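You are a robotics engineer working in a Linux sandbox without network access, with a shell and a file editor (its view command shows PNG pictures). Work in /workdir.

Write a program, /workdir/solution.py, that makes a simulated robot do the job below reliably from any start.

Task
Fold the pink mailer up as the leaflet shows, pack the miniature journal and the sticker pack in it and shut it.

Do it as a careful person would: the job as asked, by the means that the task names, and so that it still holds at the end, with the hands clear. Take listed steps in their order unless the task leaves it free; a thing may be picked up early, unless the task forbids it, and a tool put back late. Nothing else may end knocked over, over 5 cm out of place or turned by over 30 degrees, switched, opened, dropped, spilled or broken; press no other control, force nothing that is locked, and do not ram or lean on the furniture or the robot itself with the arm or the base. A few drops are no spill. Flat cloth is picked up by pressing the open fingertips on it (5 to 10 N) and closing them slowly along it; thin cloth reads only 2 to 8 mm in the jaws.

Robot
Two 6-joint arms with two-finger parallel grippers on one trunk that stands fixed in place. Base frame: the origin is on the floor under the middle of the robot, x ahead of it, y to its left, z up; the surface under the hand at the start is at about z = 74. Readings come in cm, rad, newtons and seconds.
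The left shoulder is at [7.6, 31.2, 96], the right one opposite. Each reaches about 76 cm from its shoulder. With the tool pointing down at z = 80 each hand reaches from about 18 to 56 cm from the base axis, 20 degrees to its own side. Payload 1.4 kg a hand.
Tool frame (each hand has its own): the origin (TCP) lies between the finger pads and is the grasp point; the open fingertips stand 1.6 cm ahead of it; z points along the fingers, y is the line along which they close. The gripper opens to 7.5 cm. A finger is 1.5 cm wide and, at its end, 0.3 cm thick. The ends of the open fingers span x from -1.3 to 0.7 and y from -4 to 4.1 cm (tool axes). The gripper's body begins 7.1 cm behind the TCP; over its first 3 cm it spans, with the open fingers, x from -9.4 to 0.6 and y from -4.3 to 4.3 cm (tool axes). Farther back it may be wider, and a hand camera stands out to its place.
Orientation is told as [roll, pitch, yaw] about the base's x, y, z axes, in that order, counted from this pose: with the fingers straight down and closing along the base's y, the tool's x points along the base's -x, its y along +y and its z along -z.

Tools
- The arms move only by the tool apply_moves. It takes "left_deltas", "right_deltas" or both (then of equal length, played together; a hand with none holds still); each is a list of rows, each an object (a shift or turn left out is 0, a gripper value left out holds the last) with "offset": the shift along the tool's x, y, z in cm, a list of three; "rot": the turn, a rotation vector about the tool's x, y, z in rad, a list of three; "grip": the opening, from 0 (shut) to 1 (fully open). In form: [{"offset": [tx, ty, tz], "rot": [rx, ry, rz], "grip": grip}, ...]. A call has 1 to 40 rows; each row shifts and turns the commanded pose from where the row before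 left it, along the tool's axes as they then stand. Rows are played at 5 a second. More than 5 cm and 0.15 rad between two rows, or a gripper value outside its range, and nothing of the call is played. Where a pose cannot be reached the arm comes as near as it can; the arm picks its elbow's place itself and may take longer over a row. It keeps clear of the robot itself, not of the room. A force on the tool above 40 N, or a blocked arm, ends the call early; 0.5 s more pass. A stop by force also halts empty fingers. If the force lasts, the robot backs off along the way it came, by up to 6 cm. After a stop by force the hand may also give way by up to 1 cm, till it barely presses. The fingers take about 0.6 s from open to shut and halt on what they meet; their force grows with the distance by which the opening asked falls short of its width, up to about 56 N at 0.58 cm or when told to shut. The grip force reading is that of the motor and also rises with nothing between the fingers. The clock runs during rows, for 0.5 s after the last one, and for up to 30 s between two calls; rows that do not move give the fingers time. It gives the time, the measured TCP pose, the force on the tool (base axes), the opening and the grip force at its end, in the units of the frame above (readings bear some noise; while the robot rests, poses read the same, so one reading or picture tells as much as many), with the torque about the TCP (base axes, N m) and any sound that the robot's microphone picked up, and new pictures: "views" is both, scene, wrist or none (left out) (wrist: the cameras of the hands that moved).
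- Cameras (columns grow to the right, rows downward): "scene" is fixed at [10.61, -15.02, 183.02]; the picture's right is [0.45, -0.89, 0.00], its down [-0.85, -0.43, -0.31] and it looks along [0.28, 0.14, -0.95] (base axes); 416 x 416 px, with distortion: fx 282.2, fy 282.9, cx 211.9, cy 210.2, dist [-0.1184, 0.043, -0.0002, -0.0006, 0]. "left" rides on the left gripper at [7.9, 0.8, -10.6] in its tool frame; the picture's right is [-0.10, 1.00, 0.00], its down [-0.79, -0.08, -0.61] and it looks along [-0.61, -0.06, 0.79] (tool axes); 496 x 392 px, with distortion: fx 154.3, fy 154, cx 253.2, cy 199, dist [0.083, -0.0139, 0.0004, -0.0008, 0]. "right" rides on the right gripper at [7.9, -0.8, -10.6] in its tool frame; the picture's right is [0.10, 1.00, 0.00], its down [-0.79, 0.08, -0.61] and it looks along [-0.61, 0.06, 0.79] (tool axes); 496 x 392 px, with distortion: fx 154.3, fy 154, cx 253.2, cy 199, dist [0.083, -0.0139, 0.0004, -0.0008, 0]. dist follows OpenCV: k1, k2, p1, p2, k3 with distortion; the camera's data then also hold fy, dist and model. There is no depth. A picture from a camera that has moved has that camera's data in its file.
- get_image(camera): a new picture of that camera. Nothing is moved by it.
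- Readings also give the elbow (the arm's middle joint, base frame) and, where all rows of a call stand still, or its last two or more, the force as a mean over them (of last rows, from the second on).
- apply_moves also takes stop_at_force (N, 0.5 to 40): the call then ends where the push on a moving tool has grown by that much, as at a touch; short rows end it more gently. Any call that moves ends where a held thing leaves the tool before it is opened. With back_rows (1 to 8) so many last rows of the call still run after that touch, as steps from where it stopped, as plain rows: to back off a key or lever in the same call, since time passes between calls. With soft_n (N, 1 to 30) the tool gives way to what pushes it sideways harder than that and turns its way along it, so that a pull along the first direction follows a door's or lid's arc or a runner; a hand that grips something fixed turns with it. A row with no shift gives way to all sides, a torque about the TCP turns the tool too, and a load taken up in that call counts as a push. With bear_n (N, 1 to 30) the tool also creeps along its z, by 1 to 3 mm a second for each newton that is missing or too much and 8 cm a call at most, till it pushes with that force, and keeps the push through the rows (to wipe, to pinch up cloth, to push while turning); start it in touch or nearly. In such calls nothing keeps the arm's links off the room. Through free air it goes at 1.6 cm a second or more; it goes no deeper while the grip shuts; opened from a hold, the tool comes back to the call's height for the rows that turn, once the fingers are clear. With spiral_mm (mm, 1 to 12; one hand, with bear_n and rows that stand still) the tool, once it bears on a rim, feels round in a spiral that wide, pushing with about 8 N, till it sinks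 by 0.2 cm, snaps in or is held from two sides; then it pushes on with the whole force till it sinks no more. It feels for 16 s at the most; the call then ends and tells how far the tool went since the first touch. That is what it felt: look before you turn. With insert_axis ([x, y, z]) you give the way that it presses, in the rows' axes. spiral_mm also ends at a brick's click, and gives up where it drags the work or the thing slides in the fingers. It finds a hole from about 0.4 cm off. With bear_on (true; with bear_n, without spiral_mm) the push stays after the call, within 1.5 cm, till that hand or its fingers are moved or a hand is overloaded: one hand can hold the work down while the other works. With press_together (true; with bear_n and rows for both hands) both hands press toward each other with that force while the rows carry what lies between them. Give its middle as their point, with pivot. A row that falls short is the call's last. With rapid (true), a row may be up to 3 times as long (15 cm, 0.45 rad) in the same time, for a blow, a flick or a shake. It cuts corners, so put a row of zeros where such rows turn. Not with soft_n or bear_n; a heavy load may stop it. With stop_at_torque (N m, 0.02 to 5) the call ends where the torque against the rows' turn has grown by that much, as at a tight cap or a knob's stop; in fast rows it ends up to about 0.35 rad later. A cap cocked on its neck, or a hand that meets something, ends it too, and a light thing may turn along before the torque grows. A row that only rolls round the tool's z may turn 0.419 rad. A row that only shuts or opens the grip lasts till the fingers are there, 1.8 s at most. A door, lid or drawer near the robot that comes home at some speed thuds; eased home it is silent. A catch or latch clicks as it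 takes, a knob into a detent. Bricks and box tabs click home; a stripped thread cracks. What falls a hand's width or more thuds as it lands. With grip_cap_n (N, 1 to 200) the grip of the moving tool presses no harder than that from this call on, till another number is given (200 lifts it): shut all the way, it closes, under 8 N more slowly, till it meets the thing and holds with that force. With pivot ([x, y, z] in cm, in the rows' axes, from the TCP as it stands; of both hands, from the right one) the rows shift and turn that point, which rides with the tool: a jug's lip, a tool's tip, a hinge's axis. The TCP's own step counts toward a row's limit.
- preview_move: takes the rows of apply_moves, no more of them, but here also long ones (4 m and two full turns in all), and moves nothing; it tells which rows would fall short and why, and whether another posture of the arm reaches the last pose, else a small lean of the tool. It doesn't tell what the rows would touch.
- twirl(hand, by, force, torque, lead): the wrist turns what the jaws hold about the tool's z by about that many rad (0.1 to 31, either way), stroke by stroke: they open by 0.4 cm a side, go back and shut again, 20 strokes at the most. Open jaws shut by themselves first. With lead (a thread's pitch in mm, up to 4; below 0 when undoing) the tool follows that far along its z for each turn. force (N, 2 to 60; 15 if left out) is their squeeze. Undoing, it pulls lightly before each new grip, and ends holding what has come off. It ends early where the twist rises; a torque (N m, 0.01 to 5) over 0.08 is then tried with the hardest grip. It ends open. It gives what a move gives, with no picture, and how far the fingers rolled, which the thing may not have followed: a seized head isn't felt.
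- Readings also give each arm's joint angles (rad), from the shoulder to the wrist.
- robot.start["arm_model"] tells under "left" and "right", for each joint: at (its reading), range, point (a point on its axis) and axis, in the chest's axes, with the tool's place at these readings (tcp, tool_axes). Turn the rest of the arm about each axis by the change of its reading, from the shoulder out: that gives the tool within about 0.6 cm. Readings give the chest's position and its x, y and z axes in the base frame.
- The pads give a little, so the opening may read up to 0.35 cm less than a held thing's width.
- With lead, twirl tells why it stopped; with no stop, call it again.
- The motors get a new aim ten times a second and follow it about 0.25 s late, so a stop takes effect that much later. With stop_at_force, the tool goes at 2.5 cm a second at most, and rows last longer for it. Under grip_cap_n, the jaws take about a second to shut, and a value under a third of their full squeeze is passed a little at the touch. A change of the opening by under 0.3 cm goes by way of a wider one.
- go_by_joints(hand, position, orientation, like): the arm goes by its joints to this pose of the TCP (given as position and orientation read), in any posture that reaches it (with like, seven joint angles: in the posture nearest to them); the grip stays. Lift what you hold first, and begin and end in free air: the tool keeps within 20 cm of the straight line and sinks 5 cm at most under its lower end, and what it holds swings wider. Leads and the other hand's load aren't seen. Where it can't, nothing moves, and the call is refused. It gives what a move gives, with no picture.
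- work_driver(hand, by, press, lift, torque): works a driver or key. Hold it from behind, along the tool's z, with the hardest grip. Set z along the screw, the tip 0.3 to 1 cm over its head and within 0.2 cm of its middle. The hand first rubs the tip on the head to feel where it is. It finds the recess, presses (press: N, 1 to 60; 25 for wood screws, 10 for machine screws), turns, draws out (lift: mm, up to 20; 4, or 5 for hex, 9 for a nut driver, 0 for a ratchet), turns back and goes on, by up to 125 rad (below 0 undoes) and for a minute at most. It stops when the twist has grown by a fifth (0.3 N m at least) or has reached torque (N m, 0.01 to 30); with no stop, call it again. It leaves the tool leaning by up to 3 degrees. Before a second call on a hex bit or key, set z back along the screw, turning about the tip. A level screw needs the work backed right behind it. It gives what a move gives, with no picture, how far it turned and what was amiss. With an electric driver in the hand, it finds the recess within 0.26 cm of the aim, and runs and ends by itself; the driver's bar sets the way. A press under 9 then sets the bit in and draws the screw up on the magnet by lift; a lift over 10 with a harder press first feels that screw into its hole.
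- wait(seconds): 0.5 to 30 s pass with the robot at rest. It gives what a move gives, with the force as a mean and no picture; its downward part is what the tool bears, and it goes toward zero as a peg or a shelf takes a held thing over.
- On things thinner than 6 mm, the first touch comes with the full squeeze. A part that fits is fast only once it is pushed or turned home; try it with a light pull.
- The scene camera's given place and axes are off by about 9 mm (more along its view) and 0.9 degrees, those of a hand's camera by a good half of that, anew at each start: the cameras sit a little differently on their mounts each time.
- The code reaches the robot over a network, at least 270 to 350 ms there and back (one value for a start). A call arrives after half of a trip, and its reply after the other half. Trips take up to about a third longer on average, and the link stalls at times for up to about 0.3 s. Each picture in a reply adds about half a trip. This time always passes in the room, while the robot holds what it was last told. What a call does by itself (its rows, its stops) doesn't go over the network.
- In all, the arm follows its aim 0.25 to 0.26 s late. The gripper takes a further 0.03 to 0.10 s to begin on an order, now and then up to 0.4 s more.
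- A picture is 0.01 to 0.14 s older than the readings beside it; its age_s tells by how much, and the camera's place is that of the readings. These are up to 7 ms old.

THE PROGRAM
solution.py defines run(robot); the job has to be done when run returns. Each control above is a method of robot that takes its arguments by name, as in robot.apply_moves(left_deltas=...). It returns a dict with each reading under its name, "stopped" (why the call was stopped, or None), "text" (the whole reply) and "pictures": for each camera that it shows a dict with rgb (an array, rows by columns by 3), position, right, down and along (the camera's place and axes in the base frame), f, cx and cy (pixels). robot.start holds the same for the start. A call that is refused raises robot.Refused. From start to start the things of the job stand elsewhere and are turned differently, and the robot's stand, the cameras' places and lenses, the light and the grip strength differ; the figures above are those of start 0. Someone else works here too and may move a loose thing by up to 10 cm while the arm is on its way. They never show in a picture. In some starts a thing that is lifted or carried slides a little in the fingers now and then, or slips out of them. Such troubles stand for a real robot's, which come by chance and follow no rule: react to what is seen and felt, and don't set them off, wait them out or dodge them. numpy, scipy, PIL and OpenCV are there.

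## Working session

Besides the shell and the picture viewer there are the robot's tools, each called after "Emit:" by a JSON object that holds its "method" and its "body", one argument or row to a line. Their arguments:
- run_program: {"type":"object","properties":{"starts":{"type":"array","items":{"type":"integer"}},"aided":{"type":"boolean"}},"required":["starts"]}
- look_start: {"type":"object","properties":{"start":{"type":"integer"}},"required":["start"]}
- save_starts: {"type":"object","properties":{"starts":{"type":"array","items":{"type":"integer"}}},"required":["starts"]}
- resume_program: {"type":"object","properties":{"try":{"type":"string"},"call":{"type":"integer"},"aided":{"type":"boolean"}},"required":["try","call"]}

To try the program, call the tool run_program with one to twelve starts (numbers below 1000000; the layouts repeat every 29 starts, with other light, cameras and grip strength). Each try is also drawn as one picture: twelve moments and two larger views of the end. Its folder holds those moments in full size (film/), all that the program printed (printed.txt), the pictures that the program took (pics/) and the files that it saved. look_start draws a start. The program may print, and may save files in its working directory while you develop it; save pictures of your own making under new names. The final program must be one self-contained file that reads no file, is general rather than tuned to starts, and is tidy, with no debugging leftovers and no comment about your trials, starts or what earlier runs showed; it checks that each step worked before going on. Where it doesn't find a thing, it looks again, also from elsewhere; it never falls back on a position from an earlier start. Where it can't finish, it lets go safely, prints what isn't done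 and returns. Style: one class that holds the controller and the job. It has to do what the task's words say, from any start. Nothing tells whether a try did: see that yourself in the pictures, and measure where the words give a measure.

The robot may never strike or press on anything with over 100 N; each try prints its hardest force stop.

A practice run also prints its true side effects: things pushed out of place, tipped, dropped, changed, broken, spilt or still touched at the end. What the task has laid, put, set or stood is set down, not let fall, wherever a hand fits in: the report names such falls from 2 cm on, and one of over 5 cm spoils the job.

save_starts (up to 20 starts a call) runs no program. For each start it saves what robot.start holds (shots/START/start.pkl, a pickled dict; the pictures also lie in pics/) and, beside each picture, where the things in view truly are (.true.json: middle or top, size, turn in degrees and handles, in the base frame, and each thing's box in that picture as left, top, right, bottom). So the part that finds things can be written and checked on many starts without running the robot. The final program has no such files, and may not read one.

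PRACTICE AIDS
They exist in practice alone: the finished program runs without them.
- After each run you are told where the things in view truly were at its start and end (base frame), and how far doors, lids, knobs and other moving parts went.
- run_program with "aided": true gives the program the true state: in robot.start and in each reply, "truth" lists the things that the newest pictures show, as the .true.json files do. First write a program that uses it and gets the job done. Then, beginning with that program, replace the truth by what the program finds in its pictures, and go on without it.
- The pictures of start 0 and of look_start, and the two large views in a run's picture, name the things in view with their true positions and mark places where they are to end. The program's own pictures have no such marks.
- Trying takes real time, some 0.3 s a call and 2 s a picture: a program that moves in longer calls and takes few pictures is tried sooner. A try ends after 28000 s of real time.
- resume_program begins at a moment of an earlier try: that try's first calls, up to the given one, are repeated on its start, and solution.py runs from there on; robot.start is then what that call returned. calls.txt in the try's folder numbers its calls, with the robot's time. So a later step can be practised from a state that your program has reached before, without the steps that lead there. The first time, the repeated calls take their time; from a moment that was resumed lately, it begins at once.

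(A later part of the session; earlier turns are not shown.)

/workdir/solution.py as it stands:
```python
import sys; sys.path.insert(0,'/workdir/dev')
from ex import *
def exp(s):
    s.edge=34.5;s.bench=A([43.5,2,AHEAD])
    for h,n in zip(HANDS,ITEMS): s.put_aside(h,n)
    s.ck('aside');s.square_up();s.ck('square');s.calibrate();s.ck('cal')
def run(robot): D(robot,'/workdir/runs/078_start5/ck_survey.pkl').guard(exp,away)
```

```bash
cd /workdir && sed -n 290,545p dev/job.py
```

```text
        self.move(hand, at(-0.7, 2), step=2.5)
        self.move(hand, at(-0.7, 0.35), at(-0.7, 0.05), at(-0.7, 0, -1.5 * Z))
        self.move(hand, *[at(0, 0, -3.5 * X - down * Z) for down in (1, 0.5, 0)], step=0.25)
        self.move(hand, at(0, 0.4, -3.5 * X), step=0.1)
        held = arc(6, 12) and arc(20, 30) and (arc(38, 46) or True)
        self.move(hand, at(-1.5, self.place_of(hand)[2]), step=2)
        return held

    def turned(self, stop, crease, degrees):
        """A stop turned about the front or back crease."""
        hinge = self.at([0, crease, 0.1], np.eye(3))
        R = turn(hinge.axes[:, 0] * np.radians(degrees))
        return Stop(hinge.place + R @ (stop.place - hinge.place), R @ stop.axes, stop.opening, R @ stop.force)

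    def crank_front(self):
        def at(x, z, opening):
            return self.stop("left", [x, 1, z], (55, 0, 0), opening, finger=1)

        self.move("left", at(25, 5, 3), step=2)
        self.move("left", at(23.5, 0.55, 3), at(20.1, 0.55, 3), at(19.6, 2, 3), at(19.4, 3, 1.5), at(19.4, 3, 0))
        self.grip("left", 0)
        self.rise("right", 3)
        self.press("right", [3, -7.3], (35, 0, 0), 20)
        self.move("left", *[self.turned(at(19.4, 3, 0), -5.9, a) for a in (10, 20, 30, 42)])
        self.move("left", *[self.turned(at(19.4, 3, 0), -5.9, a) for a in (30, 22, 12)])
        self.move("left", *[self.turned(stop, -5.9, 12) for stop in (at(19.4, 3, 3), at(20, 1.2, 3), at(24.5, 1.2, 3))])

    def reaching(self, hand, place, tilt, *more, **options):
        """As stop, with the fingers pointing as much farther ahead as the arm needs."""
        for extra in range(0, 40, 4):
            stop = self.stop(hand, place, np.add(tilt, [0, extra, 0]), *more, **options)
            q = self.inverse(hand, stop, [0.5 * SIDE[hand], 0.6, 1.6, 0.6, 1.57, 0])
            if q is not None and q[2] > 0.45 and abs(q[4] - np.pi / 2) < 1.38:
                break
        return stop

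    def behind_lid(self, angle, moment=0.0):
        radius, inward = np.interp(angle, [110, 165], [13, 10]), np.interp(angle, [15, 30, 115, 160], [62, 68, 60, 40])
        R = turn(X * np.radians(angle))
        place = [6, 5.9, 0] + R @ [0, radius, -0.7]
        return self.reaching("left", place, (inward, 0, 0), 0, R @ Z * 100 * moment / radius)

    def before_front(self, angle, share=1.0, back=0.0):
        out, across = np.array([0, -cos(angle), sin(angle)]), np.array([0, sin(angle), cos(angle)])
        hook = np.interp(angle, [10, 70], [1, 0]) * (1.2 * out + [0, 0.2, -0.8] + 0.3 * across)
        place = [2.8, -5.9 - back, 0.1] + 4.7 * out - 0.3 * across + hook
        force = np.interp(angle, [10, 28, 90, 135], [0, 4, 4.8, 6]) * across - np.interp(angle, [30, 70], [4, 0]) * out
        return self.stop("left", place, (np.interp(angle, [10, 90], [12, 25]), np.interp(angle, [10, 100], [14, 30]), 90), 0, share * force)

    def dwell(self, seconds=6):
        self.now = self.robot.wait(seconds=seconds)

    def beside_ear(self, hand, end, angle, share=1.0, gap=0.0, up=0.0):
        """end: -1 for the front ear, 1 for the back ear."""
        out, across = np.array([cos(angle), -end * sin(angle), 0]), np.array([-sin(angle), -end * cos(angle), 0])
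        if end < 0:
            y, z, *tilt = blend(angle, {0: (-5.9, 2.6, 32, 25, -60), 100: (-5.9, 2.6, 32, 28, -60), 140: (-5.9, 2.6, 30, 20, -65)})
        else:
            y, z, *tilt = blend(angle, {0: (6.4, 2.8, 56, -3, 5), 40: (6.3, 2.8, 55, 5, 0), 60: (6.3, 3, 55, 20, -20),
                                        80: (6.3, 3.2, 55, 35, -40), 100: (6.3, 3.5, 56, 42, -45), 130: (6.5, 3.7, 53, 50, -58)})
        stop = self.stop(hand, [9.48, y, z + up] + 4.1 * out - gap * across, tilt, 0, 1.3 * share * across)
        return self.touching(stop, hand, across)

    def fold_ear(self, hand, end):
        self.swing({hand: self.stop(hand, [17.5, 0, 7], (40, 5, 0))})
        self.move(hand, self.stop(hand, [17.5, end * 8.5, 4 if end > 0 else 7], (40, 5, 0)),
                  self.beside_ear(hand, end, 0, 0, 1.5, 0 if end > 0 else 4.5), self.beside_ear(hand, end, 0, 0, 1.5), step=2.5)
        self.move(hand, *[self.beside_ear(hand, end, a, min(a / 30, 1)) for a in np.linspace(0, 143, 11)])
        self.dwell()
        self.move(hand, *[self.beside_ear(hand, end, a, 0) for a in (135, 120, 105, 90, 75, 60)], self.stop(hand, [17.5, 0, 5], (45, 15, -15)), step=1.5)

    def touching(self, stop, hand, push):
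        """A stop drawn back so that the fingertips' rim, not their middle, meets the card."""
        push = self.box_pose()[1] @ (push * [SIDE[hand], 1, 1])
        return stop._replace(place=stop.place - push * (CARD / 2 + np.abs(push @ stop.axes) @ [0.55, 0.17, 0]))

    @staticmethod
    def on_side(outer, top, inner, along, off=0.0):
        """The x and z of a spot of the inner wall, with the side's three panels pointing at these angles."""
        angles, lengths = np.array([outer, top, inner, inner - 90]), np.array([5.9, 0.68, along, off])
        return np.array([9.82 + lengths @ cos(angles), 0.1 + lengths @ sin(angles)])

    def hold_front(self, hand, x=5):
        def at(y, z, opening, force=0):
            return self.stop(hand, [x, y, z], (25, 0, 90), opening, -force * Z)

        top = -5.9 - 5.9 * cos(self.fold("front"))
        self.swing({hand: at(top, 11, 5)})
        self.move(hand, at(top, 2.6, 5), step=1.4)
        self.move(hand, at(top, 2.6, 3), at((top - 5.9) / 2, 2.6, 1.4), at(-5.9, 2.6, 0), step=0.2)
        self.grip(hand, 0)
        x = self.place_of(hand)[0]
        self.state[BOX][[0, 1, 5]] = 41, 0, -np.pi / 2
        self.move(hand, at(-5.9, 2.6, 0), step=0.5)
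        self.settle(hand)
        self.move(hand, at(-5.9, 2.6, 0, 5), at(-5.9, 2.6, 0, 16))

    def let_go(self, hand, opening=5, height=9):
        place, R = self.aimed(hand)
        self.move(hand, Stop(place, R), Stop(place, R, opening), Stop(place, R))
        self.move(hand, Stop(place + R[:, 2] * (self.state[BOX][2] + height - place[2]) / R[2, 2], R), step=2.5)

    def stand_back(self, hand):
        def at(y):
            return self.reaching(hand, [18, y, 13], (58, 0, 0))

        self.move(hand, at(-1), at(12), self.behind_lid(58), step=2.5)
        self.move(hand, self.behind_lid(75), self.behind_lid(91))
        self.move(hand, self.behind_lid(70), at(11), at(0), step=2.5)

    ROLL = [((20, 45, 45), None, 0.8), ((45, 74, 79), None, 0.8), ((70, 101, 107), (13.2, 6.8), 0.8),
            ((86, 118, 125), (11.7, 6.1), 1), ((88, 146, 156), (11, 5), 1.5), ((88, 170, 185), (10.6, 4.3), 2.5),
            ((88, 175, 200), (10.4, 4), 3), ((88, 175, 215), (10.3, 3.3), 3), ((89, 175, 232), (10.2, 2.6), 3),
            ((89, 175, 250), (10.1, 2), 3), ((90, 178, 266), (10, 1.6), 3)]

    def rolling(self, hand, angles, outer_tip, force):
        tip = self.on_side(*angles, 4.3, 0.2)
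        stop = self.astride(hand, tip + [0.0057, -0.0082] if outer_tip is None else outer_tip, tip)
        push = force * np.array([-max(sin(angles[2]), 0), 0, cos(angles[2])])
        return stop._replace(force=self.stop(hand, 0 * Z, (0, 0, 0), 0, push).force)

    def roll_side(self, hand, under=None):
        def at(x, z):
            return self.stop(hand, [x, -1.5, z], (55, 0, 0, 20), ground=True)

        self.move(hand, at(24, 6), at(23.5, 0.2), step=2.5)
        self.move(hand, at(20.6, 0.2), at(20, 1.5))
        if under: under()
        for a, b in ((0, 2), (2, 4), (4, 8), (8, 11)):
            self.move(hand, *[self.rolling(hand, *k) for k in self.ROLL[a:b]], step=0.6)

    def on_wall(self, hand, opening, force=0, y=3.3, z=1.7, sweep=52):
        return self.stop(hand, [9.48, y, z], (-2, 0, 0, sweep), opening, -force * Z)

    def seat_tabs(self, hand):
        self.move(hand, self.on_wall(hand, 1.6, 0, -1.5, 2, 28), self.on_wall(hand, 1.6), step=0.6)
        self.move(hand, self.on_wall(hand, 1.6, 14))
        self.sounds = []
        for _ in range(3):
            self.grip(hand, 0)
            self.grip(hand, 0, grip_cap_n=3)
            self.grip(hand, 1.6, grip_cap_n=200)
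            if "click" in self.sounds:
                break
        self.move(hand, self.on_wall(hand, 1.6), self.on_wall(hand, 1.6, 0, 0, 2.5, 30), step=0.4)
        return "click" in self.sounds

    def clear_wing(self, hand):
        def at(x, y):
            return self.stop(hand, [x, y, 13], (20, 50, 0))

        self.move(hand, at(15, 0), at(12.5, 2.5), step=2.5)
        self.move(hand, at(12.5, 9), at(12.5, 3))
        self.move(hand, at(18, 0), step=2.5)

    def on_lid(self, lean, along, bend=0, beyond=0):
        """The y and z of a spot along the lid, or beyond it on the tuck flap, with the lid leaning forwards."""
        back = self.fold("back")
        return (np.array([5.9 + 5.9 * cos(back), 0.15 + 5.9 * sin(back)]) + along * np.array([-sin(lean), cos(lean)])
                + beyond * np.array([-sin(lean + bend), cos(lean + bend)]))

    def lean(self):
        return self.fold("back") + self.fold("lid") - 90

    def on_tuck(self, hand, lean, bend, opening=0.0, force=0, x=5.8, beyond=3.3):
        y, z = self.on_lid(lean, 11.45, bend, beyond)
        return self.stop(hand, [x, y, z], (45, max(lean + bend, 0), 90), opening, -force * Z)

    def hold_tuck(self, hand):
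        pose = self.lean(), self.fold("tuck")
        self.swing({hand: self.stop(hand, [19, -1, 18], (25, 25, 60), 6)})
        self.move(hand, self.on_tuck(hand, *pose, 5, x=13, beyond=7), self.on_tuck(hand, *pose, 5), step=2)
        self.move(hand, self.on_tuck(hand, *pose, 2), self.on_tuck(hand, *pose))
        self.grip(hand, 0)

    def crease_tuck(self, hand):
        self.expect("back", 84, 2)
        self.move(hand, *[self.on_tuck(hand, *pose) for pose in ((-8, 30), (-14, 60), (-20, 85), (-24, 103))])
        self.dwell()
        self.move(hand, self.on_tuck(hand, -15, 80), self.on_tuck(hand, 0, 58))

    def steady_lid(self, hand):
        self.expect("back", 88, 2), self.expect("lid", 2, 4), self.expect("tuck", 58, 4)
        self.move(hand, self.on_tuck(hand, 0, 58), self.on_tuck(hand, 0, 58, 0, 6), step=0.5)

    def look(self, hand, slid):
        self.swing({hand: self.stop(hand, [15, -3, 12], (20, 10, 0))})
        self.may_have_slid(slid)
        self.track(self.snap(hand), (24, 12, 7, 4, 3))

    def leave_tuck(self, hand):
        self.move(hand, self.on_tuck(hand, 0, 58), self.on_tuck(hand, 0, 58, 4), self.on_tuck(hand, 0, 58, 4))
        self.move(hand, self.on_tuck(hand, 0, 58, 4, x=12, beyond=7), self.on_tuck(hand, 0, 58, 4, x=18, beyond=7.5), step=2)

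    def beside_wing(self, hand, angle, share=1.0, gap=0.0, radius=4.0):
        out, across = np.array([cos(angle), -sin(angle), 0]), np.array([-sin(angle), -cos(angle), 0])
        tilt = blend(angle, {0: (62, 0, 0), 40: (58, 15, -10), 70: (52, 40, -35), 100: (42, 58, -55), 140: (30, 60, -55)})
        place = [8.7, *self.on_lid(self.lean() + 2 * cos(angle), 6.8)] + radius * out - gap * across
        return self.touching(self.stop(hand, place, tilt, 0, 2.3 * share * across), hand, across)

    def fold_wing(self, hand):
        self.swing({hand: self.stop(hand, [20, 0, 14], (45, 5, 10))})
        self.move(hand, self.beside_wing(hand, 0, 0, 2.5, 8), self.beside_wing(hand, 0, 0, 2.5), step=2.5)
        for part in ((0, 15, 30, 45), (60, 75, 90), (105, 120, 135, 148, 160)):
            self.move(hand, *[self.beside_wing(hand, a, min(a / 30, 1)) for a in part])
        self.dwell()
        self.move(hand, *[self.beside_wing(hand, a, 0) for a in (150, 135, 120, 100, 80, 60)], self.stop(hand, [20, 0, 14], (45, 20, 0)), step=1.5)
        self.expect(hand + " wing", 88, 10)

    def brace(self, hand, x=3.5, gap=0.0, force=0):
        stop = self.stop(hand, [x, 5.9 + 4 * cos(self.fold("back")) + gap, 4], (62, -8, 0), 0, -force * Y)
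        return self.touching(stop, hand, -Y)

    def round_corner(self, hand, lean, bend, tilt, push=0.0, gap=0.0, off=0.0):
        """One fingertip on the tuck flap, the other over the lid."""
        corner, jaws = self.on_lid(lean, 11.45), np.array([cos(tilt), sin(tilt)])
        normal, up = np.array([cos(lean + bend), sin(lean + bend)]), np.array([cos(lean), sin(lean)])
        tip = self.on_lid(lean, 11.45, bend, 3.5) + (0.2 + off) * normal
        opening = gap + max((corner - tip) @ jaws + 0.2, ((corner - tip) @ up + 0.2) / (jaws @ up))
        force = push * (-4 * normal + np.interp(bend, [80, 110], [0, 1.4]) * normal[::-1] * [-1, 1])
        return self.stop(hand, [-3, *(tip + jaws * opening / 2)], (25, tilt, 90), opening, [0, *force])

    def over_lid(self, hand, lean, tilt, force):
        y, z = self.on_lid(lean, 9.3, -90, 0.4)
        return self.stop(hand, [-3, y, z], (25, tilt, 90), 3.7, [0, -force * cos(lean), -force * sin(lean)], finger=1)

    def shut_lid(self):
        h = "right"
        self.move("left", self.stop("left", [21, 4, 9], (50, 0, 0)), self.brace("left", 17, 2.5), self.brace("left", gap=1.5), step=2)
        self.move("left", self.brace("left", gap=0.3), step=0.4)
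        start = self.lean(), self.fold("tuck"), 20, 0
        above = self.round_corner(h, *start, 1.5, 0.8)
        self.swing({h: self.stop(h, [17, 1, 22], (25, 25, 60), 5)})
        self.move(h, above._replace(place=above.place + 3 * Z), step=2)
        self.move(h, above, self.round_corner(h, *start, 1))
        for back, *pose in ((84, -4, 75, 20, 0.8, 0.5), (87, 5, 90, 20, 1, 0.3), (90, 22, 102, 25, 1), (90, 38, 112, 30, 1), (90, 52, 113, 36, 1), (90, 64, 110, 42, 1)):
            self.expect("back", back, 2)
            self.move_both({h: [self.round_corner(h, *pose)], "left": [self.brace("left", force=np.interp(pose[0], [0, 45], [0, 2.5]))]}, step=0.5)
        for pose in ((68, 25, 2), (73, 0, 2), (82, -3, 3), (90, -3, 7)):
            self.move(h, self.over_lid(h, *pose), step=0.5)
        self.move("left", self.brace("left"), self.brace("left", gap=1.5), self.brace("left", 17, 2.5), self.stop("left", [21, 4, 9], (50, 0, 0)), step=1.5)
        self.dwell()
        self.rise(h, 14)

    def tipped(self, stop, hand, degrees):
        """A stop turned outwards about the floor's edge on the hand's side."""
        hinge = self.at([SIDE[hand] * 10, 0, 0], np.eye(3))
        R = turn(hinge.axes[:, 1] * np.radians(degrees) * SIDE[hand])
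        return Stop(hinge.place + R @ (stop.place - hinge.place), R @ stop.axes, stop.opening, stop.force)

    def astride(self, hand, outer_tip, inner_tip, y=-1.5):
        (x, z), (dx, dz) = np.add(outer_tip, inner_tip) / 2, np.subtract(inner_tip, outer_tip)
        return self.stop(hand, [x, y, z], (np.degrees(np.arctan2(dz, -dx)), 0, 0, 28), np.hypot(dx, dz))
```

```bash
cd /workdir && cat dev/dbg.py dev/ex.py dev/plan.py; for f in X L S V C T; do echo "--- $f"; cat dev/$f; done
```

```text
"""Development wrapper: logs calls, pictures with model overlay, and checkpoints for resume."""
import os
os.environ['OMP_NUM_THREADS']='1';os.environ['OPENBLAS_NUM_THREADS']='1'
import pickle,time,traceback,numpy as np,cv2
np.set_printoptions(precision=2,suppress=True,linewidth=200)
SH={'front wall':'F','back wall':'B','lid':'lid','tuck flap':'tuck'}
for s in ('left','right'):
    for a,b in (('front ear','fe'),('back ear','be'),('outer wall','o'),('wall top','t'),('inner wall','i'),('lid wing','w')): SH[s+' '+a]=s[0].upper()+b
FULL={'F':'front','B':'back','lid':'lid','tuck':'tuck',**{a[0].upper()+b:a+' '+c for a in ('left','right') for b,c in dict(fe='front ear',be='back ear',o='outer',t='top',i='inner',w='wing').items()}}
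def V(v,d=1): return '('+' '.join(f'{a:.{d}f}' for a in v)+')'
class Rob:
    def __init__(s,r):
        s.r=r;s.start=r.start;s.Refused=r.Refused;s.n=0;s.f=open('log.txt','w');s.truth={};s.calls=[];s.fresh={};s.note(r.start)
    def say(s,*a): print(f'[{s.n}]',*a,file=s.f,flush=True)
    def note(s,r):
        s.fresh={t['name']:t for t in r.get('truth') or []};s.truth.update(s.fresh)
    def __getattr__(s,name):
        def f(**k):
            r=getattr(s.r,name)(**k);s.n+=1;s.note(r)
            s.calls.append((name,k,{a:b for a,b in r.items() if a not in('pictures','text')}))
            for l in r['text'].split('\n'):
                if l and not l.startswith(('time','left_','right_','chest','left joints','right joints','pictures','taken')): s.say('TEXT',l[:250])
            return r
        return f
def caller():
    F=[f for f in traceback.extract_stack() if 'dbg.py' not in f.filename and f.name not in('move','grip','swing','move_both','<lambda>','<genexpr>','<listcomp>')]
    return f'{F[-1].name}:{F[-1].lineno}'
def wrap(M,Base):
    class Dbg(Base):
        def __init__(s,robot,ck=None):
            robot=Rob(robot);s.t0=time.time();os.makedirs('ov',exist_ok=True);robot.say('BEGIN',time.strftime('%X'))
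            if ck:
                d=pickle.load(open(ck,'rb'));robot.n=d.pop('_n');robot.start=d.pop('_start');now=robot.r.start
                Base.__init__(s,robot);s.__dict__.update(d)
                if 'left_position' in now: s.now=now
            else: Base.__init__(s,robot)
            pickle.dump(robot.start,open('start.pkl','wb'));s.shown={}
        def say(s,*a): s.robot.say(*a)
        def ck(s,name):
            d={k:v for k,v in s.__dict__.items() if k not in('robot','t0','look','panel_map','edge_points','edge_tangents','edge_owners')};d['_n']=s.robot.n;d['_start']=s.robot.start
            pickle.dump(d,open(f'ck_{name}.pkl','wb'));s.shown={};s.say('CK',name,'t',s.now['time'],'real',round(time.time()-s.t0),s.news())
        def news(s):
            "what the truth says that has changed"
            T=s.robot.fresh;o=[]
            for n,k in (('pink mailer','M'),('miniature journal','J'),('sticker pack','P')):
                if n in T:
                    m=T[n];v=np.r_[m['centre'],m['yaw'],m['tilt']]
                    if k not in s.shown or (np.abs(v-s.shown[k])>[.25,.25,.25,1.5,1.5]).any(): s.shown[k]=v;o.append(k+V(v-[0,0,74,0,0]))
            for a,b in SH.items():
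                t=T.get('pink mailer '+a)
                if t and abs(t['now']-s.shown.get(b,0))>2.4: s.shown[b]=t['now'];o.append(f"{b}={t['now']:.0f}")
            return ' '.join(o)
        def tr(s,label=''): s.shown={};s.say(label,'TRUE',s.news())
        def hs(s,h):
            p=s.in_box(s.where(h))[0];e=p-s.in_box(s.aimed(h))[0];f=s.box_pose()[1].T@s.felt(h)
            return h[0].upper()+V(p)+(' e'+V(e) if np.abs(e).max()>.3 else '')+(' f'+V(f,0) if np.abs(f).max()>1.5 else '')+f" w{s.width(h):.2f}/{s.now[h+'_finger_force']:.1f}"
        def st(s,h,label=''): s.say(label,s.hs(h))
        def play(s,tracks,**k):
            try: Base.play(s,tracks,**k)
            finally: s.say('.',caller(),*[s.hs(h) for h in tracks],'|',s.news())
        def dwell(s,*a): Base.dwell(s,*a);s.say('. dwell |',s.news())
        def ests(s,state=None):
            st=s.state if state is None else state
            return V([*st[M.BOX][:3]-[0,0,74],np.degrees(st[M.BOX][5])])+' '+' '.join(f'{k}={np.degrees(st[M.FOLDS][M.NAMES.index(n)-1]):.0f}~{np.degrees(np.sqrt(v)):.0f}' for k,n in FULL.items() if (v:=s.cov[M.FOLDS,M.FOLDS].diagonal()[M.NAMES.index(n)-1])>0)
        def est(s): s.say('EST',s.ests())
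        def overlay(s,p,label='',state=None):
            im=cv2.resize(p['rgb'][...,::-1],None,fx=2,fy=2,interpolation=cv2.INTER_CUBIC);im=cv2.LUT(im,(255*(np.arange(256)/255)**.75).astype(np.uint8))
            if state is not None:
                cam=s.camera(p,state);poses,P,_,_=s.edge_geometry(state,cam[0]);uv,ok=M.project(p,cam,P)
                ok&=s.first_hit(poses,cam[0],P-cam[0])[1]>.97
                for u in uv[ok]: cv2.circle(im,tuple(int(a) for a in u*2+1),1,(255,255,0),-1)
                for u in p.get('found',[]): cv2.circle(im,tuple(int(a) for a in u*2+1),2,(0,255,0),-1)
            if p['rgb'].shape[0]!=p['rgb'].shape[1]: im=cv2.rotate(im,cv2.ROTATE_180)
            cv2.imwrite(f"ov/{p.get('n',s.robot.n):04d}{p.get('hand','s')[0]}{label}.jpg",im)
        def pre(s): return s.state.copy(),s.cov.astype(np.float32),dict(s.mount),dict(s.card_warmth)
        def snap(s,h):
            p=Base.snap(s,h);p['n']=s.robot.n;p['truth']=s.robot.fresh;s.overlay(p);pickle.dump((p,s.pre()),open(f"ov/{p['n']:04d}.pkl",'wb'));return p
        def fit_mount(s,h,P): r=Base.fit_mount(s,h,P);s.say('mount',round(r,2),s.mount[h][0]+M.TIP);return r
        def find_item(s,p,name,*a):
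            r=Base.find_item(s,p,name,*a);t=p['truth'].get('miniature journal' if name=='journal' else name)
            s.say('item',caller(),p['n'],name[0],r and (V([*r[0][:2],np.degrees(r[0][2])%180]),round(float(r[1]),2)),t and V([*t['centre'][:2],t['yaw']%180]));return r
        def track(s,p,*a,**k):
            pre=s.pre();r=Base.track(s,p,*a,**k);s.overlay(p,'',p.get('state',s.state));pickle.dump((p,pre),open(f"ov/{p['n']:04d}.pkl",'wb'))
            s.say('track',caller(),p['hand'][0],round(float(r),2),s.ests(),'|',s.news());return r
        def see(s,label,*cams):
            for c in cams or ('left','right'):
                p=Base.snap(s,c) if c!='scene' else s.robot.get_image(camera=c)['pictures'][c];s.overlay(p,'_'+label)
            s.tr(label)
        def guard(s,*F):
          for f in F:
            try: f(s)
            except Exception as e: s.say('EXC',repr(e)[:300],[f'{f.name}:{f.lineno}' for f in traceback.extract_tb(e.__traceback__)][1:])
          pickle.dump(s.robot.calls,open('calls.pkl','wb'));s.say('END t',s.now['time'],'real',round(time.time()-s.t0),time.strftime('%X'))
    return Dbg
import dbg,core
from job import *
D=dbg.wrap(core,Job); A=np.array; rad=np.radians
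def lean(deg,toward):
    t=unit(toward); return A([t[0]*np.sin(rad(deg)),t[1]*np.sin(rad(deg)),-np.cos(rad(deg))])
PARK={'left':Stop(A([30,38,96.]),tool_axes([.2,0,-1],[-1,0,0])),'right':Stop(A([30,-36,96.]),tool_axes([.2,0,-1],[-1,0,0]))}
def calib(s):
    m=s.robot.truth['pink mailer'];s.state[BOX]=[m['centre'][0]+.5,m['centre'][1]-.5,74,0,0,rad(m['yaw'])]
    s.swing(PARK); rng=np.random.default_rng(0)
    for h,sg in (('left',1),('right',-1)):
        c=s.at([0,5,0],np.eye(3))[0];k=0
        az=np.arctan2(c[1]-30*sg,c[0]-6);d=A([np.cos(az),np.sin(az),0])
        s.swing({h:Stop(c-10*d+[0,0,7],tool_axes(lean(0,d),-d))});P=[]
        for w in (7.5,4,0): s.grip(h,w);P.append(s.snap(h))
        s.say('mount',s.fit_mount(h,P),s.mount[h][0]+TIP)
        s.track(P[-1],(30,20,12,7,4,3))
        while k<14:
            p=c+[rng.uniform(-14,8),rng.uniform(-6,22)*sg,rng.uniform(6,16)];az=np.arctan2(p[1]-30*sg,p[0]-6)
            R=turn([0,0,az])@turn([rng.uniform(-.7,.7),rng.uniform(-.9,.5),0])@turn([0,0,rng.uniform(-1.6,1.6)])@np.diag([-1.,1,-1])
            q=s.inverse(h,(p,R))
            if q is None or q[2]<.5: continue
            cam=p+R@s.mount[h][0];d=R@[-.3,0,.95];hit=cam+d*(74-cam[2])/d[2]
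            if np.linalg.norm(hit-c)>13 or min(s.forward(h,s.aim[h]+(q-s.aim[h])*u)[0][2] for u in np.linspace(0,1,10))<78: continue
            s.swing({h:Stop(p,R)});s.track(s.snap(h),(30,20,12,7,4,3) if k<4 else (12,7,4,3));k+=1;s.st(h)
        s.swing({h:PARK[h]})
    s.cov[:120]=0;s.cov[:,:120]=0;s.tr();s.ck('cal')

def sync(s):
    m=s.robot.truth['pink mailer'];s.state[BOX][:2]=A(m['centre'][:2])+[.34,-.07];s.state[BOX][5]=rad(m['yaw']+.2)
def ang(s,*n): return [s.robot.truth['pink mailer '+a]['now'] for b in n for a in dbg.SH if dbg.SH[a]==b]
def fing(p,R,w,out):
    "tip place that puts the pad of the finger on the `out` side at p"
    return A(p,float)-R[:,1]*np.sign(R[:,1]@out)*w/2

FULL={'F':'front','B':'back','lid':'lid','tuck':'tuck',**{a[0].upper()+b:a+' '+c for a in HANDS for b,c in dict(fe='front ear',be='back ear',o='outer',t='top',i='inner',w='wing').items()}}
def setf(s,sp=0,**k):
    for n,a in k.items(): s.expect(FULL[n],a,sp)
TRAY=dict(F=90,Lfe=90,Lbe=90,Rfe=90,Rbe=90,Lo=90,Lt=87,Li=93,Ro=90,Rt=87,Ri=93)
def est(s): s.say('EST',s.state[BOX][:2],np.degrees(s.state[BOX][5]).round(1),' '.join(f'{k}={s.fold(n):.0f}' for k,n in FULL.items() if s.cov[FOLDS,FOLDS].diagonal()[NAMES.index(n)-1]>0))

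def cheat(s):
    "after each look, take the truth"
    old=s.look
    def look(*a,**k):
        old(*a,**k);sync(s)
        for a,b in dbg.SH.items():
            t=s.robot.fresh.get('pink mailer '+a)
            if t: s.state[FOLDS][NAMES.index(FULL[b])-1]=rad(t['now'])
    s.look=look

def away(s):
    "ends with the cameras turned from the mailer"
    s.carrying=False;[s.rise(h,13) for h in HANDS if s.where(h)[0][2]<80];s.swing({h:s.parked(h) for h in HANDS});s.swing({h:s.over(h,[24,-42*SIDE[h],20],(0,0,-80)) for h in HANDS})
"""Offline choice of hand tilts along a path, by clearance."""
from off import *
import itertools
def cloud_of(s,cfgs,base):
    P,O=[],[]
    for c in cfgs:
        s.state[FOLDS]=0;s.set(**{**base,**c});t,R=s.panel_poses();k=np.r_[np.arange(0,len(s.pts)-len(s.edge_points),11),np.arange(len(s.pts)-len(s.edge_points),len(s.pts))]
        P.append(np.einsum('nij,nj->ni',R[s.own[k]],s.pts[k])+t[s.own[k]]);O.append(s.own[k])
    P,O=np.concatenate(P),np.concatenate(O);_,k=np.unique(P.round(1),axis=0,return_index=True);return P[k],O[k]
def clear(s,h,st,P,O,target,other=True):
    q=s.solve(h,st,s.seed)
    if q is None or not(0<q[2]<3.1) or abs(q[5])>2.1 or abs(q[4]-1.57)>1.6: q=s.solve(h,st,[.5*SIDE[h],.6,1.6,.6,1.57,0])
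    if q is None: return -9,'ik'
    lim=s.chain[h]['range'];m=np.minimum(q-lim[:,0],lim[:,1]-q);m[2]=min(m[2],q[2]-.25);m[4]=min(m[4],1.5-abs(q[4]-1.57))
    if m.min()<0: return -9,f'joint{m.argmin()}'
    s.seed=q;w=st.opening;out={f'joint{m.argmin()}':(m.min()-.06)*10}
    d=s.dist(h,q,w,P);D=A(list(d.values()));e=D.min(0);L=(P-st.place)@st.axes;L[:,1]=np.abs(L[:,1])-w/2;rho=np.linalg.norm(L,axis=1)
    tg=np.isin(O,[NAMES.index(n) for n in target]);e=np.where(tg,np.where(rho>1.8,(e+.3)*np.maximum(1,5/np.maximum(rho,.1)),9),e);k=e.argmin();out[NAMES[O[k]]+':'+list(d)[D[:,k].argmin()]]=e[k]
    C,r,n=s.cloud(h,q,w);n=A(n);z=C[:,2]-r-74;far=np.linalg.norm(C-st.place,axis=1)>6;out['table']=z[far].min()
    out['plate']=np.maximum(C[:,0]-r-15,C[:,2]-r-96)[n!='fore'].min()
    if other: o=OTHER[h];out['other']=min((v-r).min() for v in s.dist(o,s.aim[o],s.opening[o],C).values())-2.5
    c=s.caps(h,q);out['self']=min(seg(A(c['cam'][:2]),*c[k][:2]).min()-c[k][2]-2.2 for k in('fore','link'))
    k=min(out,key=out.get);return out[k],k
def plan(s,h,way,base,inward=range(-10,81,10),forward=range(-20,61,10),spin=range(-80,121,20),lam=.001,cap=2.5,other=True):
    "way: (label, tilt->stop, configs, target panels)"
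    G=A(list(itertools.product(inward,forward,spin)),float);Q=Rotation.from_matrix([s.stop(h,[0,0,0],g).axes for g in G]).as_quat()
    T=lam*np.degrees(2*np.arccos(np.clip(np.abs(Q@Q.T),0,1)))**2;acc=None;back=[];res=[];s.seed=A([.5*SIDE[h],.6,1.6,.6,1.57,0])
    for label,f,cfgs,target in way:
        P,O=cloud_of(s,cfgs,base);k=np.linalg.norm(P-f(G[0]).place,axis=1)<24;r=[clear(s,h,f(g),P[k],O[k],target,other) for g in G];res.append(r)
        c=np.maximum(cap-A([a for a,_ in r]),0)**3
        if acc is None: acc=c
        else: M=acc[:,None]+T;back.append(M.argmin(0));acc=M.min(0)+c
    k=[acc.argmin()]
    for b in back[::-1]: k.append(b[k[-1]])
    for (label,*_),i,r in zip(way,k[::-1],res): print(label,G[i].astype(int),f'{r[i][0]:.1f}',r[i][1],f'(best {max(a for a,_ in r):.1f})')
def verify(s,h,way,base,other=True,below=2.5):
    s.seed=A([.5*SIDE[h],.6,1.6,.6,1.57,0]);o=[]
    for label,st,cfgs,target in way:
        c,k=clear(s,h,st,*cloud_of(s,cfgs,base),target,other)
        if c<below: o.append(f'{label}: {c:.1f} {k}')
    print(' | '.join(o))
class Dry(Off):
    "Runs job methods offline; reports the least clearance of each move."
    def __init__(s,*a,**k):
        Off.__init__(s,*a,**k);s.cfg=[{}];s.base={};s.ignore=[];s.below=1.5;s.now=dict(s.now);s.touch=['floor']
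    def scene(s,ignore=(),cfg=({},),**base): s.base.update(base);s.cfg=cfg;s.ignore=list(ignore)
    def play(s,tracks,**k):
        import traceback
        P,O=cloud_of(s,s.cfg,s.base);keep=~np.isin(O,[NAMES.index(n) for n in s.ignore]);P,O=P[keep],O[keep]
        for h,tr in tracks.items():
            worst={}
            for i,(q,w,f) in enumerate(tr):
                s.aim[h],s.opening[h],s.force[h]=q,w,f;s.seed=q
                if i%2==0 or i==len(tr)-1:
                    st=Stop(*s.forward(h,q)[:2],w);c,n=clear(s,h,st,P,O,s.touch)
                    if c<worst.get(n,(s.below,))[0]: worst[n]=(c,s.in_box(st)[0].round(1))
            if worst: print('/'.join(f'{f.name}:{f.lineno}' for f in traceback.extract_stack()[:-2] if f.name not in('move','grip','swing'))[-45:],h[0],' | '.join(f'{n} {c:.1f} @{p}' for n,(c,p) in worst.items()))
    def width(s,h): return max(s.opening[h],.2)
    def nop(s,*a,**k): pass
    st=tr=est=track=snap=see=ck=dwell=settle=learn_servo=say=nop
--- X
#!/usr/bin/env bash
# X run ck  (experiment body on stdin)
(echo "import sys; sys.path.insert(0,'/workdir/dev')
from ex import *"; cat; echo "def run(robot): D(robot,'/workdir/runs/$1/ck_$2.pkl').guard(exp$3)") > /workdir/solution.py
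--- L
#!/usr/bin/env bash
R=$(ls -dt /workdir/runs/*|head -1); echo $R; cat $R/log.txt | grep -v "${1:-^$}" | sed -E "s/ (F|Lbe|Lfe|Lo|Lt|Li|Rbe|Rfe|Ro|Rt|Ri)=(8[4-9]|9[0-5])\b//g" | cut -c1-420
--- S
#!/usr/bin/env bash
# S [pattern] : summary of the last batch
N=$(ls -d /workdir/runs/*|tail -1|sed 's/_start.*//'); for r in ${N}_*; do echo "== ${r##*/}"; grep -E "${1:-CK|EXC|END|TEXT}" $r/log.txt | sed -E "s/ (F|Lbe|Lfe|Lo|Lt|Li|Rbe|Rfe|Ro|Rt|Ri)=(8[4-9]|9[0-5])\b//g" | cut -c1-${2:-170}; done
--- V
#!/usr/bin/env bash
# V cols scale pattern...
R=$(ls -dt /workdir/runs/*|head -1); c=$1; s=$2; shift; shift; F=""
for p in "$@"; do F="$F $(ls $R/ov/$p*.jpg 2>/dev/null)"; done
python3 -c "import cv2,numpy;cv2.imwrite(\"/workdir/view/a.png\",numpy.zeros((8,8),numpy.uint8))"; [ -z "${F// /}" ] || python3 /workdir/dev/mont.py /workdir/view/a.png $c $s $F
--- C
#!/usr/bin/env python3
"C run ck hand [from to]: replies in the box frame"
import sys,pickle;sys.path.insert(0,'/workdir/dev')
from off import *
r,ck,h=sys.argv[1:4];d=pickle.load(open(f'/workdir/runs/{r}/ck_{ck}.pkl','rb'));f=Fake();f.start=d['_start'];s=Job(f);s.__dict__.update(d)
C=pickle.load(open(f'/workdir/runs/{r}/calls.pkl','rb'));a,b=map(int,sys.argv[4:6]) if len(sys.argv)>4 else (0,999)
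for i,(n,k,o) in list(enumerate(C))[a:b]:
    if h+'_position' in o:
        s.now=o;p,R=s.in_box(s.where(h));print(i,n,[x[0]+str(len(k[x])) for x in k if 'deltas' in x],p,R[2],(s.box_pose()[1].T@o[h+'_contact_force']).round(),o[h+'_width'],o[h+'_finger_force'])
--- T
#!/usr/bin/env python3
"T side run...: tab position"
import pickle,sys,numpy as np
sd=sys.argv[1]
for r in sys.argv[2:]:
  for i,(n,k,o) in enumerate(pickle.load(open(f'/workdir/runs/{r}/calls.pkl','rb'))):
    T={t['name'][12:]:t for t in o.get('truth') or []}
    try: a=[T[f'{sd} {n}']['now'] for n in('outer wall','wall top','inner wall')]
    except KeyError: continue
    c=np.radians(np.cumsum(a));L=np.array([5.9,.68,6.05])
    if c[2]>3: print(r[:3],i,a,'tab x %.3f z %.3f'%(9.82+L@np.cos(c),L@np.sin(c)),[T[n]['now'] if n in T else None for n in('front wall','back wall',sd+' front ear',sd+' back ear')],o.get(sd+'_width'),T[sd+' inner wall']['pivot'],T[sd+' inner wall']['centre'],T[sd+' inner wall']['handles'])
```

```bash
cd /workdir && for r in 039 040 042 043 050 051 063 064 065 066; do echo "=== $r"; sed -n '3,$p' runs/${r}_start1/solution.py | cut -c1-260; done
```

```text
=== 039
I=np.interp
def exp(s):
    assert s.scoop_side('left') or s.say('again') or s.scoop_side('left',.5,5) or s.scoop_side('left',-.5,8)
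    s.tr();s.ck('scooped');s.crank_front();s.tr();s.ck('cranked');assert ang(s,'F')[0]>5
    h='left';s.move(h,s.reaching(h,[24,10,3],(55,0,0)),s.reaching(h,[17,17.4,2.2],(58,0,0)),step=2.5);s.see('lid','left');s.move(h,s.behind_lid(18),s.behind_lid(24));s.st(h);s.tr()
    s.rise('right',3);s.tr();s.press('right',[3,-4],(38,15,90),25,above=3);s.tr();sync(s);s.ck('under');assert ang(s,'B')[0]>5
    for a in (35,50,65,80,95,106): s.move(h,s.behind_lid(a,.25));s.st(h,a);s.tr()
    s.move(h,*[s.behind_lid(a) for a in (90,75,60,50)]);s.rise('right',3);s.tr();sync(s);s.press('right',[14,-2],(50,0,0),25,above=3);s.ck('half')
    for a in (65,80,95,110,125,140,152,160): s.move(h,s.behind_lid(a,I(a,[55,106],[0,.25])));s.st(h,a);s.tr()
    s.see('bover','left','right');s.move(h,*[s.behind_lid(a) for a in (150,135,120,105,90,75,65)],s.reaching(h,[18,12,12],(55,0,0)));s.rise('right',9);sync(s);s.see('back','left','right');s.ck('back')
def run(robot): D(robot,'/workdir/runs/034_start1/ck_hold.pkl').guard(exp)
=== 040
I=np.interp
def exp(s):
    s.crank_front();s.tr();sync(s);s.ck('cranked');assert ang(s,'F')[0]>5
    h='left';at=lambda x,z,w,f=10:s.stop(h,[x,18.8,z],(55,f,0),w,finger=1)
    s.move(h,s.reaching(h,[25,10,3],(55,0,0),3),at(16.5,2,4),step=2.5);s.move(h,at(16,.7,4));s.see('lid','left')
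    s.move(h,at(12,.7,4),at(11.5,2.5,4),at(11.2,3.6,2),at(11.2,4,0));s.grip(h,0);s.st(h);s.tr();assert s.width(h)>.08
    s.rise('right',3);s.tr();s.press('right',[4,-4],(40,0,0),25,above=3);s.tr();sync(s);s.ck('under')
    def arc(a,w=0,x=11.2,z=1.7):
        st=s.stop(h,[x,19.3,z],(55,0,0),w,[0,0,1]);return s.turned(st,5.9,a)._replace(axes=s.turned(st,5.9,I(a,[10,95],[10,75])).axes)
    for a in (20,35,50,65,80,95): s.move(h,arc(a));s.st(h,a);s.tr()
    s.see('b95','right')
    s.move(h,*[arc(a) for a in (80,65,50)],arc(45,2),arc(45,3,16,4));s.rise('right',3);s.tr();sync(s);s.see('bhalf');s.ck('half')
def run(robot): D(robot,'/workdir/runs/039_start1/ck_scooped.pkl').guard(exp)
=== 042
I=np.interp
def exp(s):
    h='left';s.press('right',[1.5,1.2],(31,3,0),28,above=3)
    st=s.before_front(10,0,1);s.swing({h:s.stop(h,[14,-2,12],(20,10,40))});s.swing({h:st._replace(place=st.place+4*Z)});s.move(h,st,s.before_front(10,0,.2),s.before_front(10));s.st(h);s.tr()
    s.move('right',s.stop('right',[1.5,1.2,CARD],(31,3,0),0,[0,-5,-28],True))
    for aa in ((15,20,28),(36,45),(55,65),(78,90),(102,115),(126,137),(145,)): s.move(h,*map(s.before_front,aa),step=.5);s.st(h,aa[-1]);s.tr();assert ang(s,'F')[0]>15
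    s.see('fover','right');s.move(h,*[s.before_front(a,0) for a in (137,120,100,80,70)],s.before_front(70,0,1));s.rise(h,12);s.rise('right',8);s.tr();sync(s);s.ck('front')
    s.swing({h:s.stop(h,[18,0,12],(45,0,0))});s.press('right',[13.5,-3],(50,0,0),28,above=5)
    s.move(h,s.reaching(h,[19,15,9],(60,0,0)),s.reaching(h,[18,18,4],(62,0,0)),s.behind_lid(18),s.behind_lid(30),step=2);s.st(h);s.tr()
    for a in (45,60,75,90,105,120,132,142): s.move(h,s.behind_lid(a,I(a,[33,80,140],[0,.25,.4])));s.st(h,a);s.tr()
    s.see('bover','right');s.move(h,*[s.behind_lid(a) for a in (135,120,105,90,75,62)],s.reaching(h,[18,12,12],(55,0,0)),step=2);s.rise('right',9);s.swing({h:s.stop(h,[18,0,12],(35,0,0))});s.see('back','left','right');sync(s);s.ck('back')
def run(robot): D(robot,'/workdir/runs/040_start1/ck_half.pkl').guard(exp)
=== 043
I=np.interp
def exp(s):
    h='left';s.press('right',[1.5,1.2],(31,3,0),28,-3,above=3)
    st=s.before_front(45,0,1);s.move(h,st._replace(place=st.place+4*Z),st,step=2)
    for T in (0,0,5,25):
        s.move(h,*[s.before_front(a,I(a,[50,100],[0,1])) for a in (55,70,85,100,112,124,135)]);s.st(h);s.tr()
        if T: s.now=s.robot.wait(seconds=T);s.st(h);s.tr()
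        s.move(h,*[s.before_front(a,0) for a in (130,115,100,80,60,50)]);s.tr(T)
    s.rise(h,12);s.rise('right',8);s.tr();sync(s);s.ck('front')
def run(robot): D(robot,'/workdir/runs/042_start1/ck_front.pkl').guard(exp)
=== 050
I=np.interp
def exp(s):
    h='left'
    s.swing({h:s.stop(h,[18,0,12],(45,0,0))});s.press('right',[13.5,-3],(50,0,0),28,above=5)
    s.move(h,s.reaching(h,[19,15,9],(60,0,0)),s.reaching(h,[18,18,4],(62,0,0)),s.behind_lid(18),s.behind_lid(30),step=2)
    s.move(h,*[s.behind_lid(a,I(a,[33,80,140],[0,.2,.28])) for a in (45,60,75,90,105,120,132,140,147)],step=1.5);s.dwell(10);s.st(h);s.see('b','right')
    s.move(h,*[s.behind_lid(a) for a in (135,120,105,90,75,66)],s.reaching(h,[18,12,12],(55,0,0)),step=2);s.rise('right',9);s.swing({h:s.stop(h,[18,0,12],(35,0,0))});s.tr();sync(s);s.ck('back')
    for h in HANDS[::-1]:
        o=OTHER[h];s.hold_front(o);s.st(o);s.tr();sync(s)
        s.fold_ear(h,-1);s.tr();s.fold_ear(h,1);s.move(h,s.stop(h,[17,0,7],(45,10,0)),step=2.5)
        if h=='right': s.let_go(o);s.swing({o:s.stop(o,[17,-2,10],(35,10,0))});s.rise(h,11)
        s.tr();sync(s);s.ck('ears'+h)
    s.crease_side(h);s.see('c');s.ck('creased')
def run(robot): D(robot,'/workdir/runs/043_start1/ck_front.pkl').guard(exp)
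=== 051
I=np.interp
def exp(s):
    h='left';o='right';s.hold_front(o);s.st(o);s.tr();sync(s)
    s.fold_ear(h,-1);s.tr();s.fold_ear(h,1);s.tr();sync(s);s.ck('ears');assert ang(s,'Lw')[0]<30
    s.crease_side(h);s.ck('creased');s.raise_outer(h);s.tr();s.ck('outer')
    s.move(h,s.stop(h,[19,-1,8],(55,0,0)),step=2.5);s.stand_back(h);s.ck('stood');s.see('c')
def run(robot): D(robot,'/workdir/runs/050_start1/ck_earsright.pkl').guard(exp)
=== 063
def lag(s,h):
    p,R=s.read_pose(h);q,S=s.sent[h];s.say('lag',np.linalg.norm(p-R@TIP-q+S@TIP),np.linalg.norm(turn_of(R.T@S)))
def exp(s):
    h='left';o='right'
    def at(y,z,sw,w,f=0): return s.stop(h,[9.48,y,z],(-2,0,0,sw),w,-f*Z)
    s.grip(h,0,grip_cap_n=200);s.st(h);s.tr();lag(s,h)
    s.grip(h,0,grip_cap_n=3);s.st(h);s.tr();s.dwell(1);s.tr();s.say(s.now.get('heard'))
    s.grip(h,1.6,grip_cap_n=200);s.st(h);s.tr();lag(s,h)
    s.move(h,at(2.5,1.7,52,1.6,0),at(1,2,35,1.6,0),step=.3);s.st(h);s.tr();s.ck('clicked')
    s.move(h,at(1,2,35,5),at(0,9,35,5));s.tr();s.let_go(o);s.tr();s.dwell(20);s.see('a');s.ck('left')
def run(robot): D(robot,'/workdir/runs/061_start1/ck_f90.pkl').guard(exp)
=== 064
def exp(s):
    h='left';o='right'
    hold=lambda w,f=0: s.on_wall(h,w,f,0,2.5,30)
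    s.move(h,hold(5),hold(1.6));s.grip(h,0);s.move(h,hold(0,10));s.st(h);s.tr()
    s.move(o,s.stop(o,[18,-7,10],(30,5,30)),step=2.5);s.fold_ear(o,1);s.tr();s.ck('ear')
    s.move(h,hold(0,2),s.tipped(hold(0,2),h,6));s.tr()
    def under(): s.tr();s.move(h,hold(0,2),hold(0,14));s.tr()
    s.roll_side(o,under);s.ck('tent')
    s.say(s.seat_tabs(o));s.tr();s.ck('tray')
def run(robot): D(robot,'/workdir/runs/063_start1/ck_left.pkl').guard(exp)
=== 065
def exp(s):
    h='left';o='right'
    hold=lambda w,f=0: s.on_wall(h,w,f,0,2.5,30)
    s.clear_wing(o)
    s.move(h,hold(0,2),s.tipped(hold(0,2),h,7));s.tr()
    def under(): s.tr();s.move(h,hold(0,2),hold(0,14));s.tr()
    s.roll_side(o,under);s.ck('tent')
    s.say(s.seat_tabs(o));s.tr();s.ck('tray')
def run(robot): D(robot,'/workdir/runs/064_start1/ck_ear.pkl').guard(exp)
=== 066
def exp(s):
    h='left';o='right';sync(s)
    def rep(l):
        p,R=s.in_box(s.where(o));s.say(l,p,'sweep %.1f'%np.degrees(np.arctan2(R[1,2],-R[2,2])),(s.box_pose()[1].T@s.felt(o)).round(1))
    for sw,y,zs in ((42,4.3,(2.4,1.8,1.2,.7)),(50,4.3,(3,2.4,1.8,1.2,.7)),(58,4.3,(4.2,3.6,3,2.4,1.8)),(50,1,(3,2.4,1.8,1.2,.7))):
        s.move(o,s.on_wall(o,3,0,y,5,sw))
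        for z in zs: s.move(o,s.on_wall(o,3,0,y,z,sw),step=.3);rep((sw,y,z))
        s.move(o,s.on_wall(o,3,0,y,5,sw))
    s.move(o,s.on_wall(o,3,0,0,8,45),s.stop(o,[20,3,8],(0,0,0,65)))
    for z in (6,5,4,3,2): s.move(o,s.stop(o,[20,3,z],(0,0,0,65)),step=.4);rep(z)
    s.move(o,s.stop(o,[15,-3,12],(20,10,0)));s.let_go(h);s.move(h,s.stop(h,[15,-3,12],(20,10,0)));s.see('a');s.ck('free')
def run(robot): D(robot,'/workdir/runs/065_start1/ck_tray.pkl').guard(exp)
```

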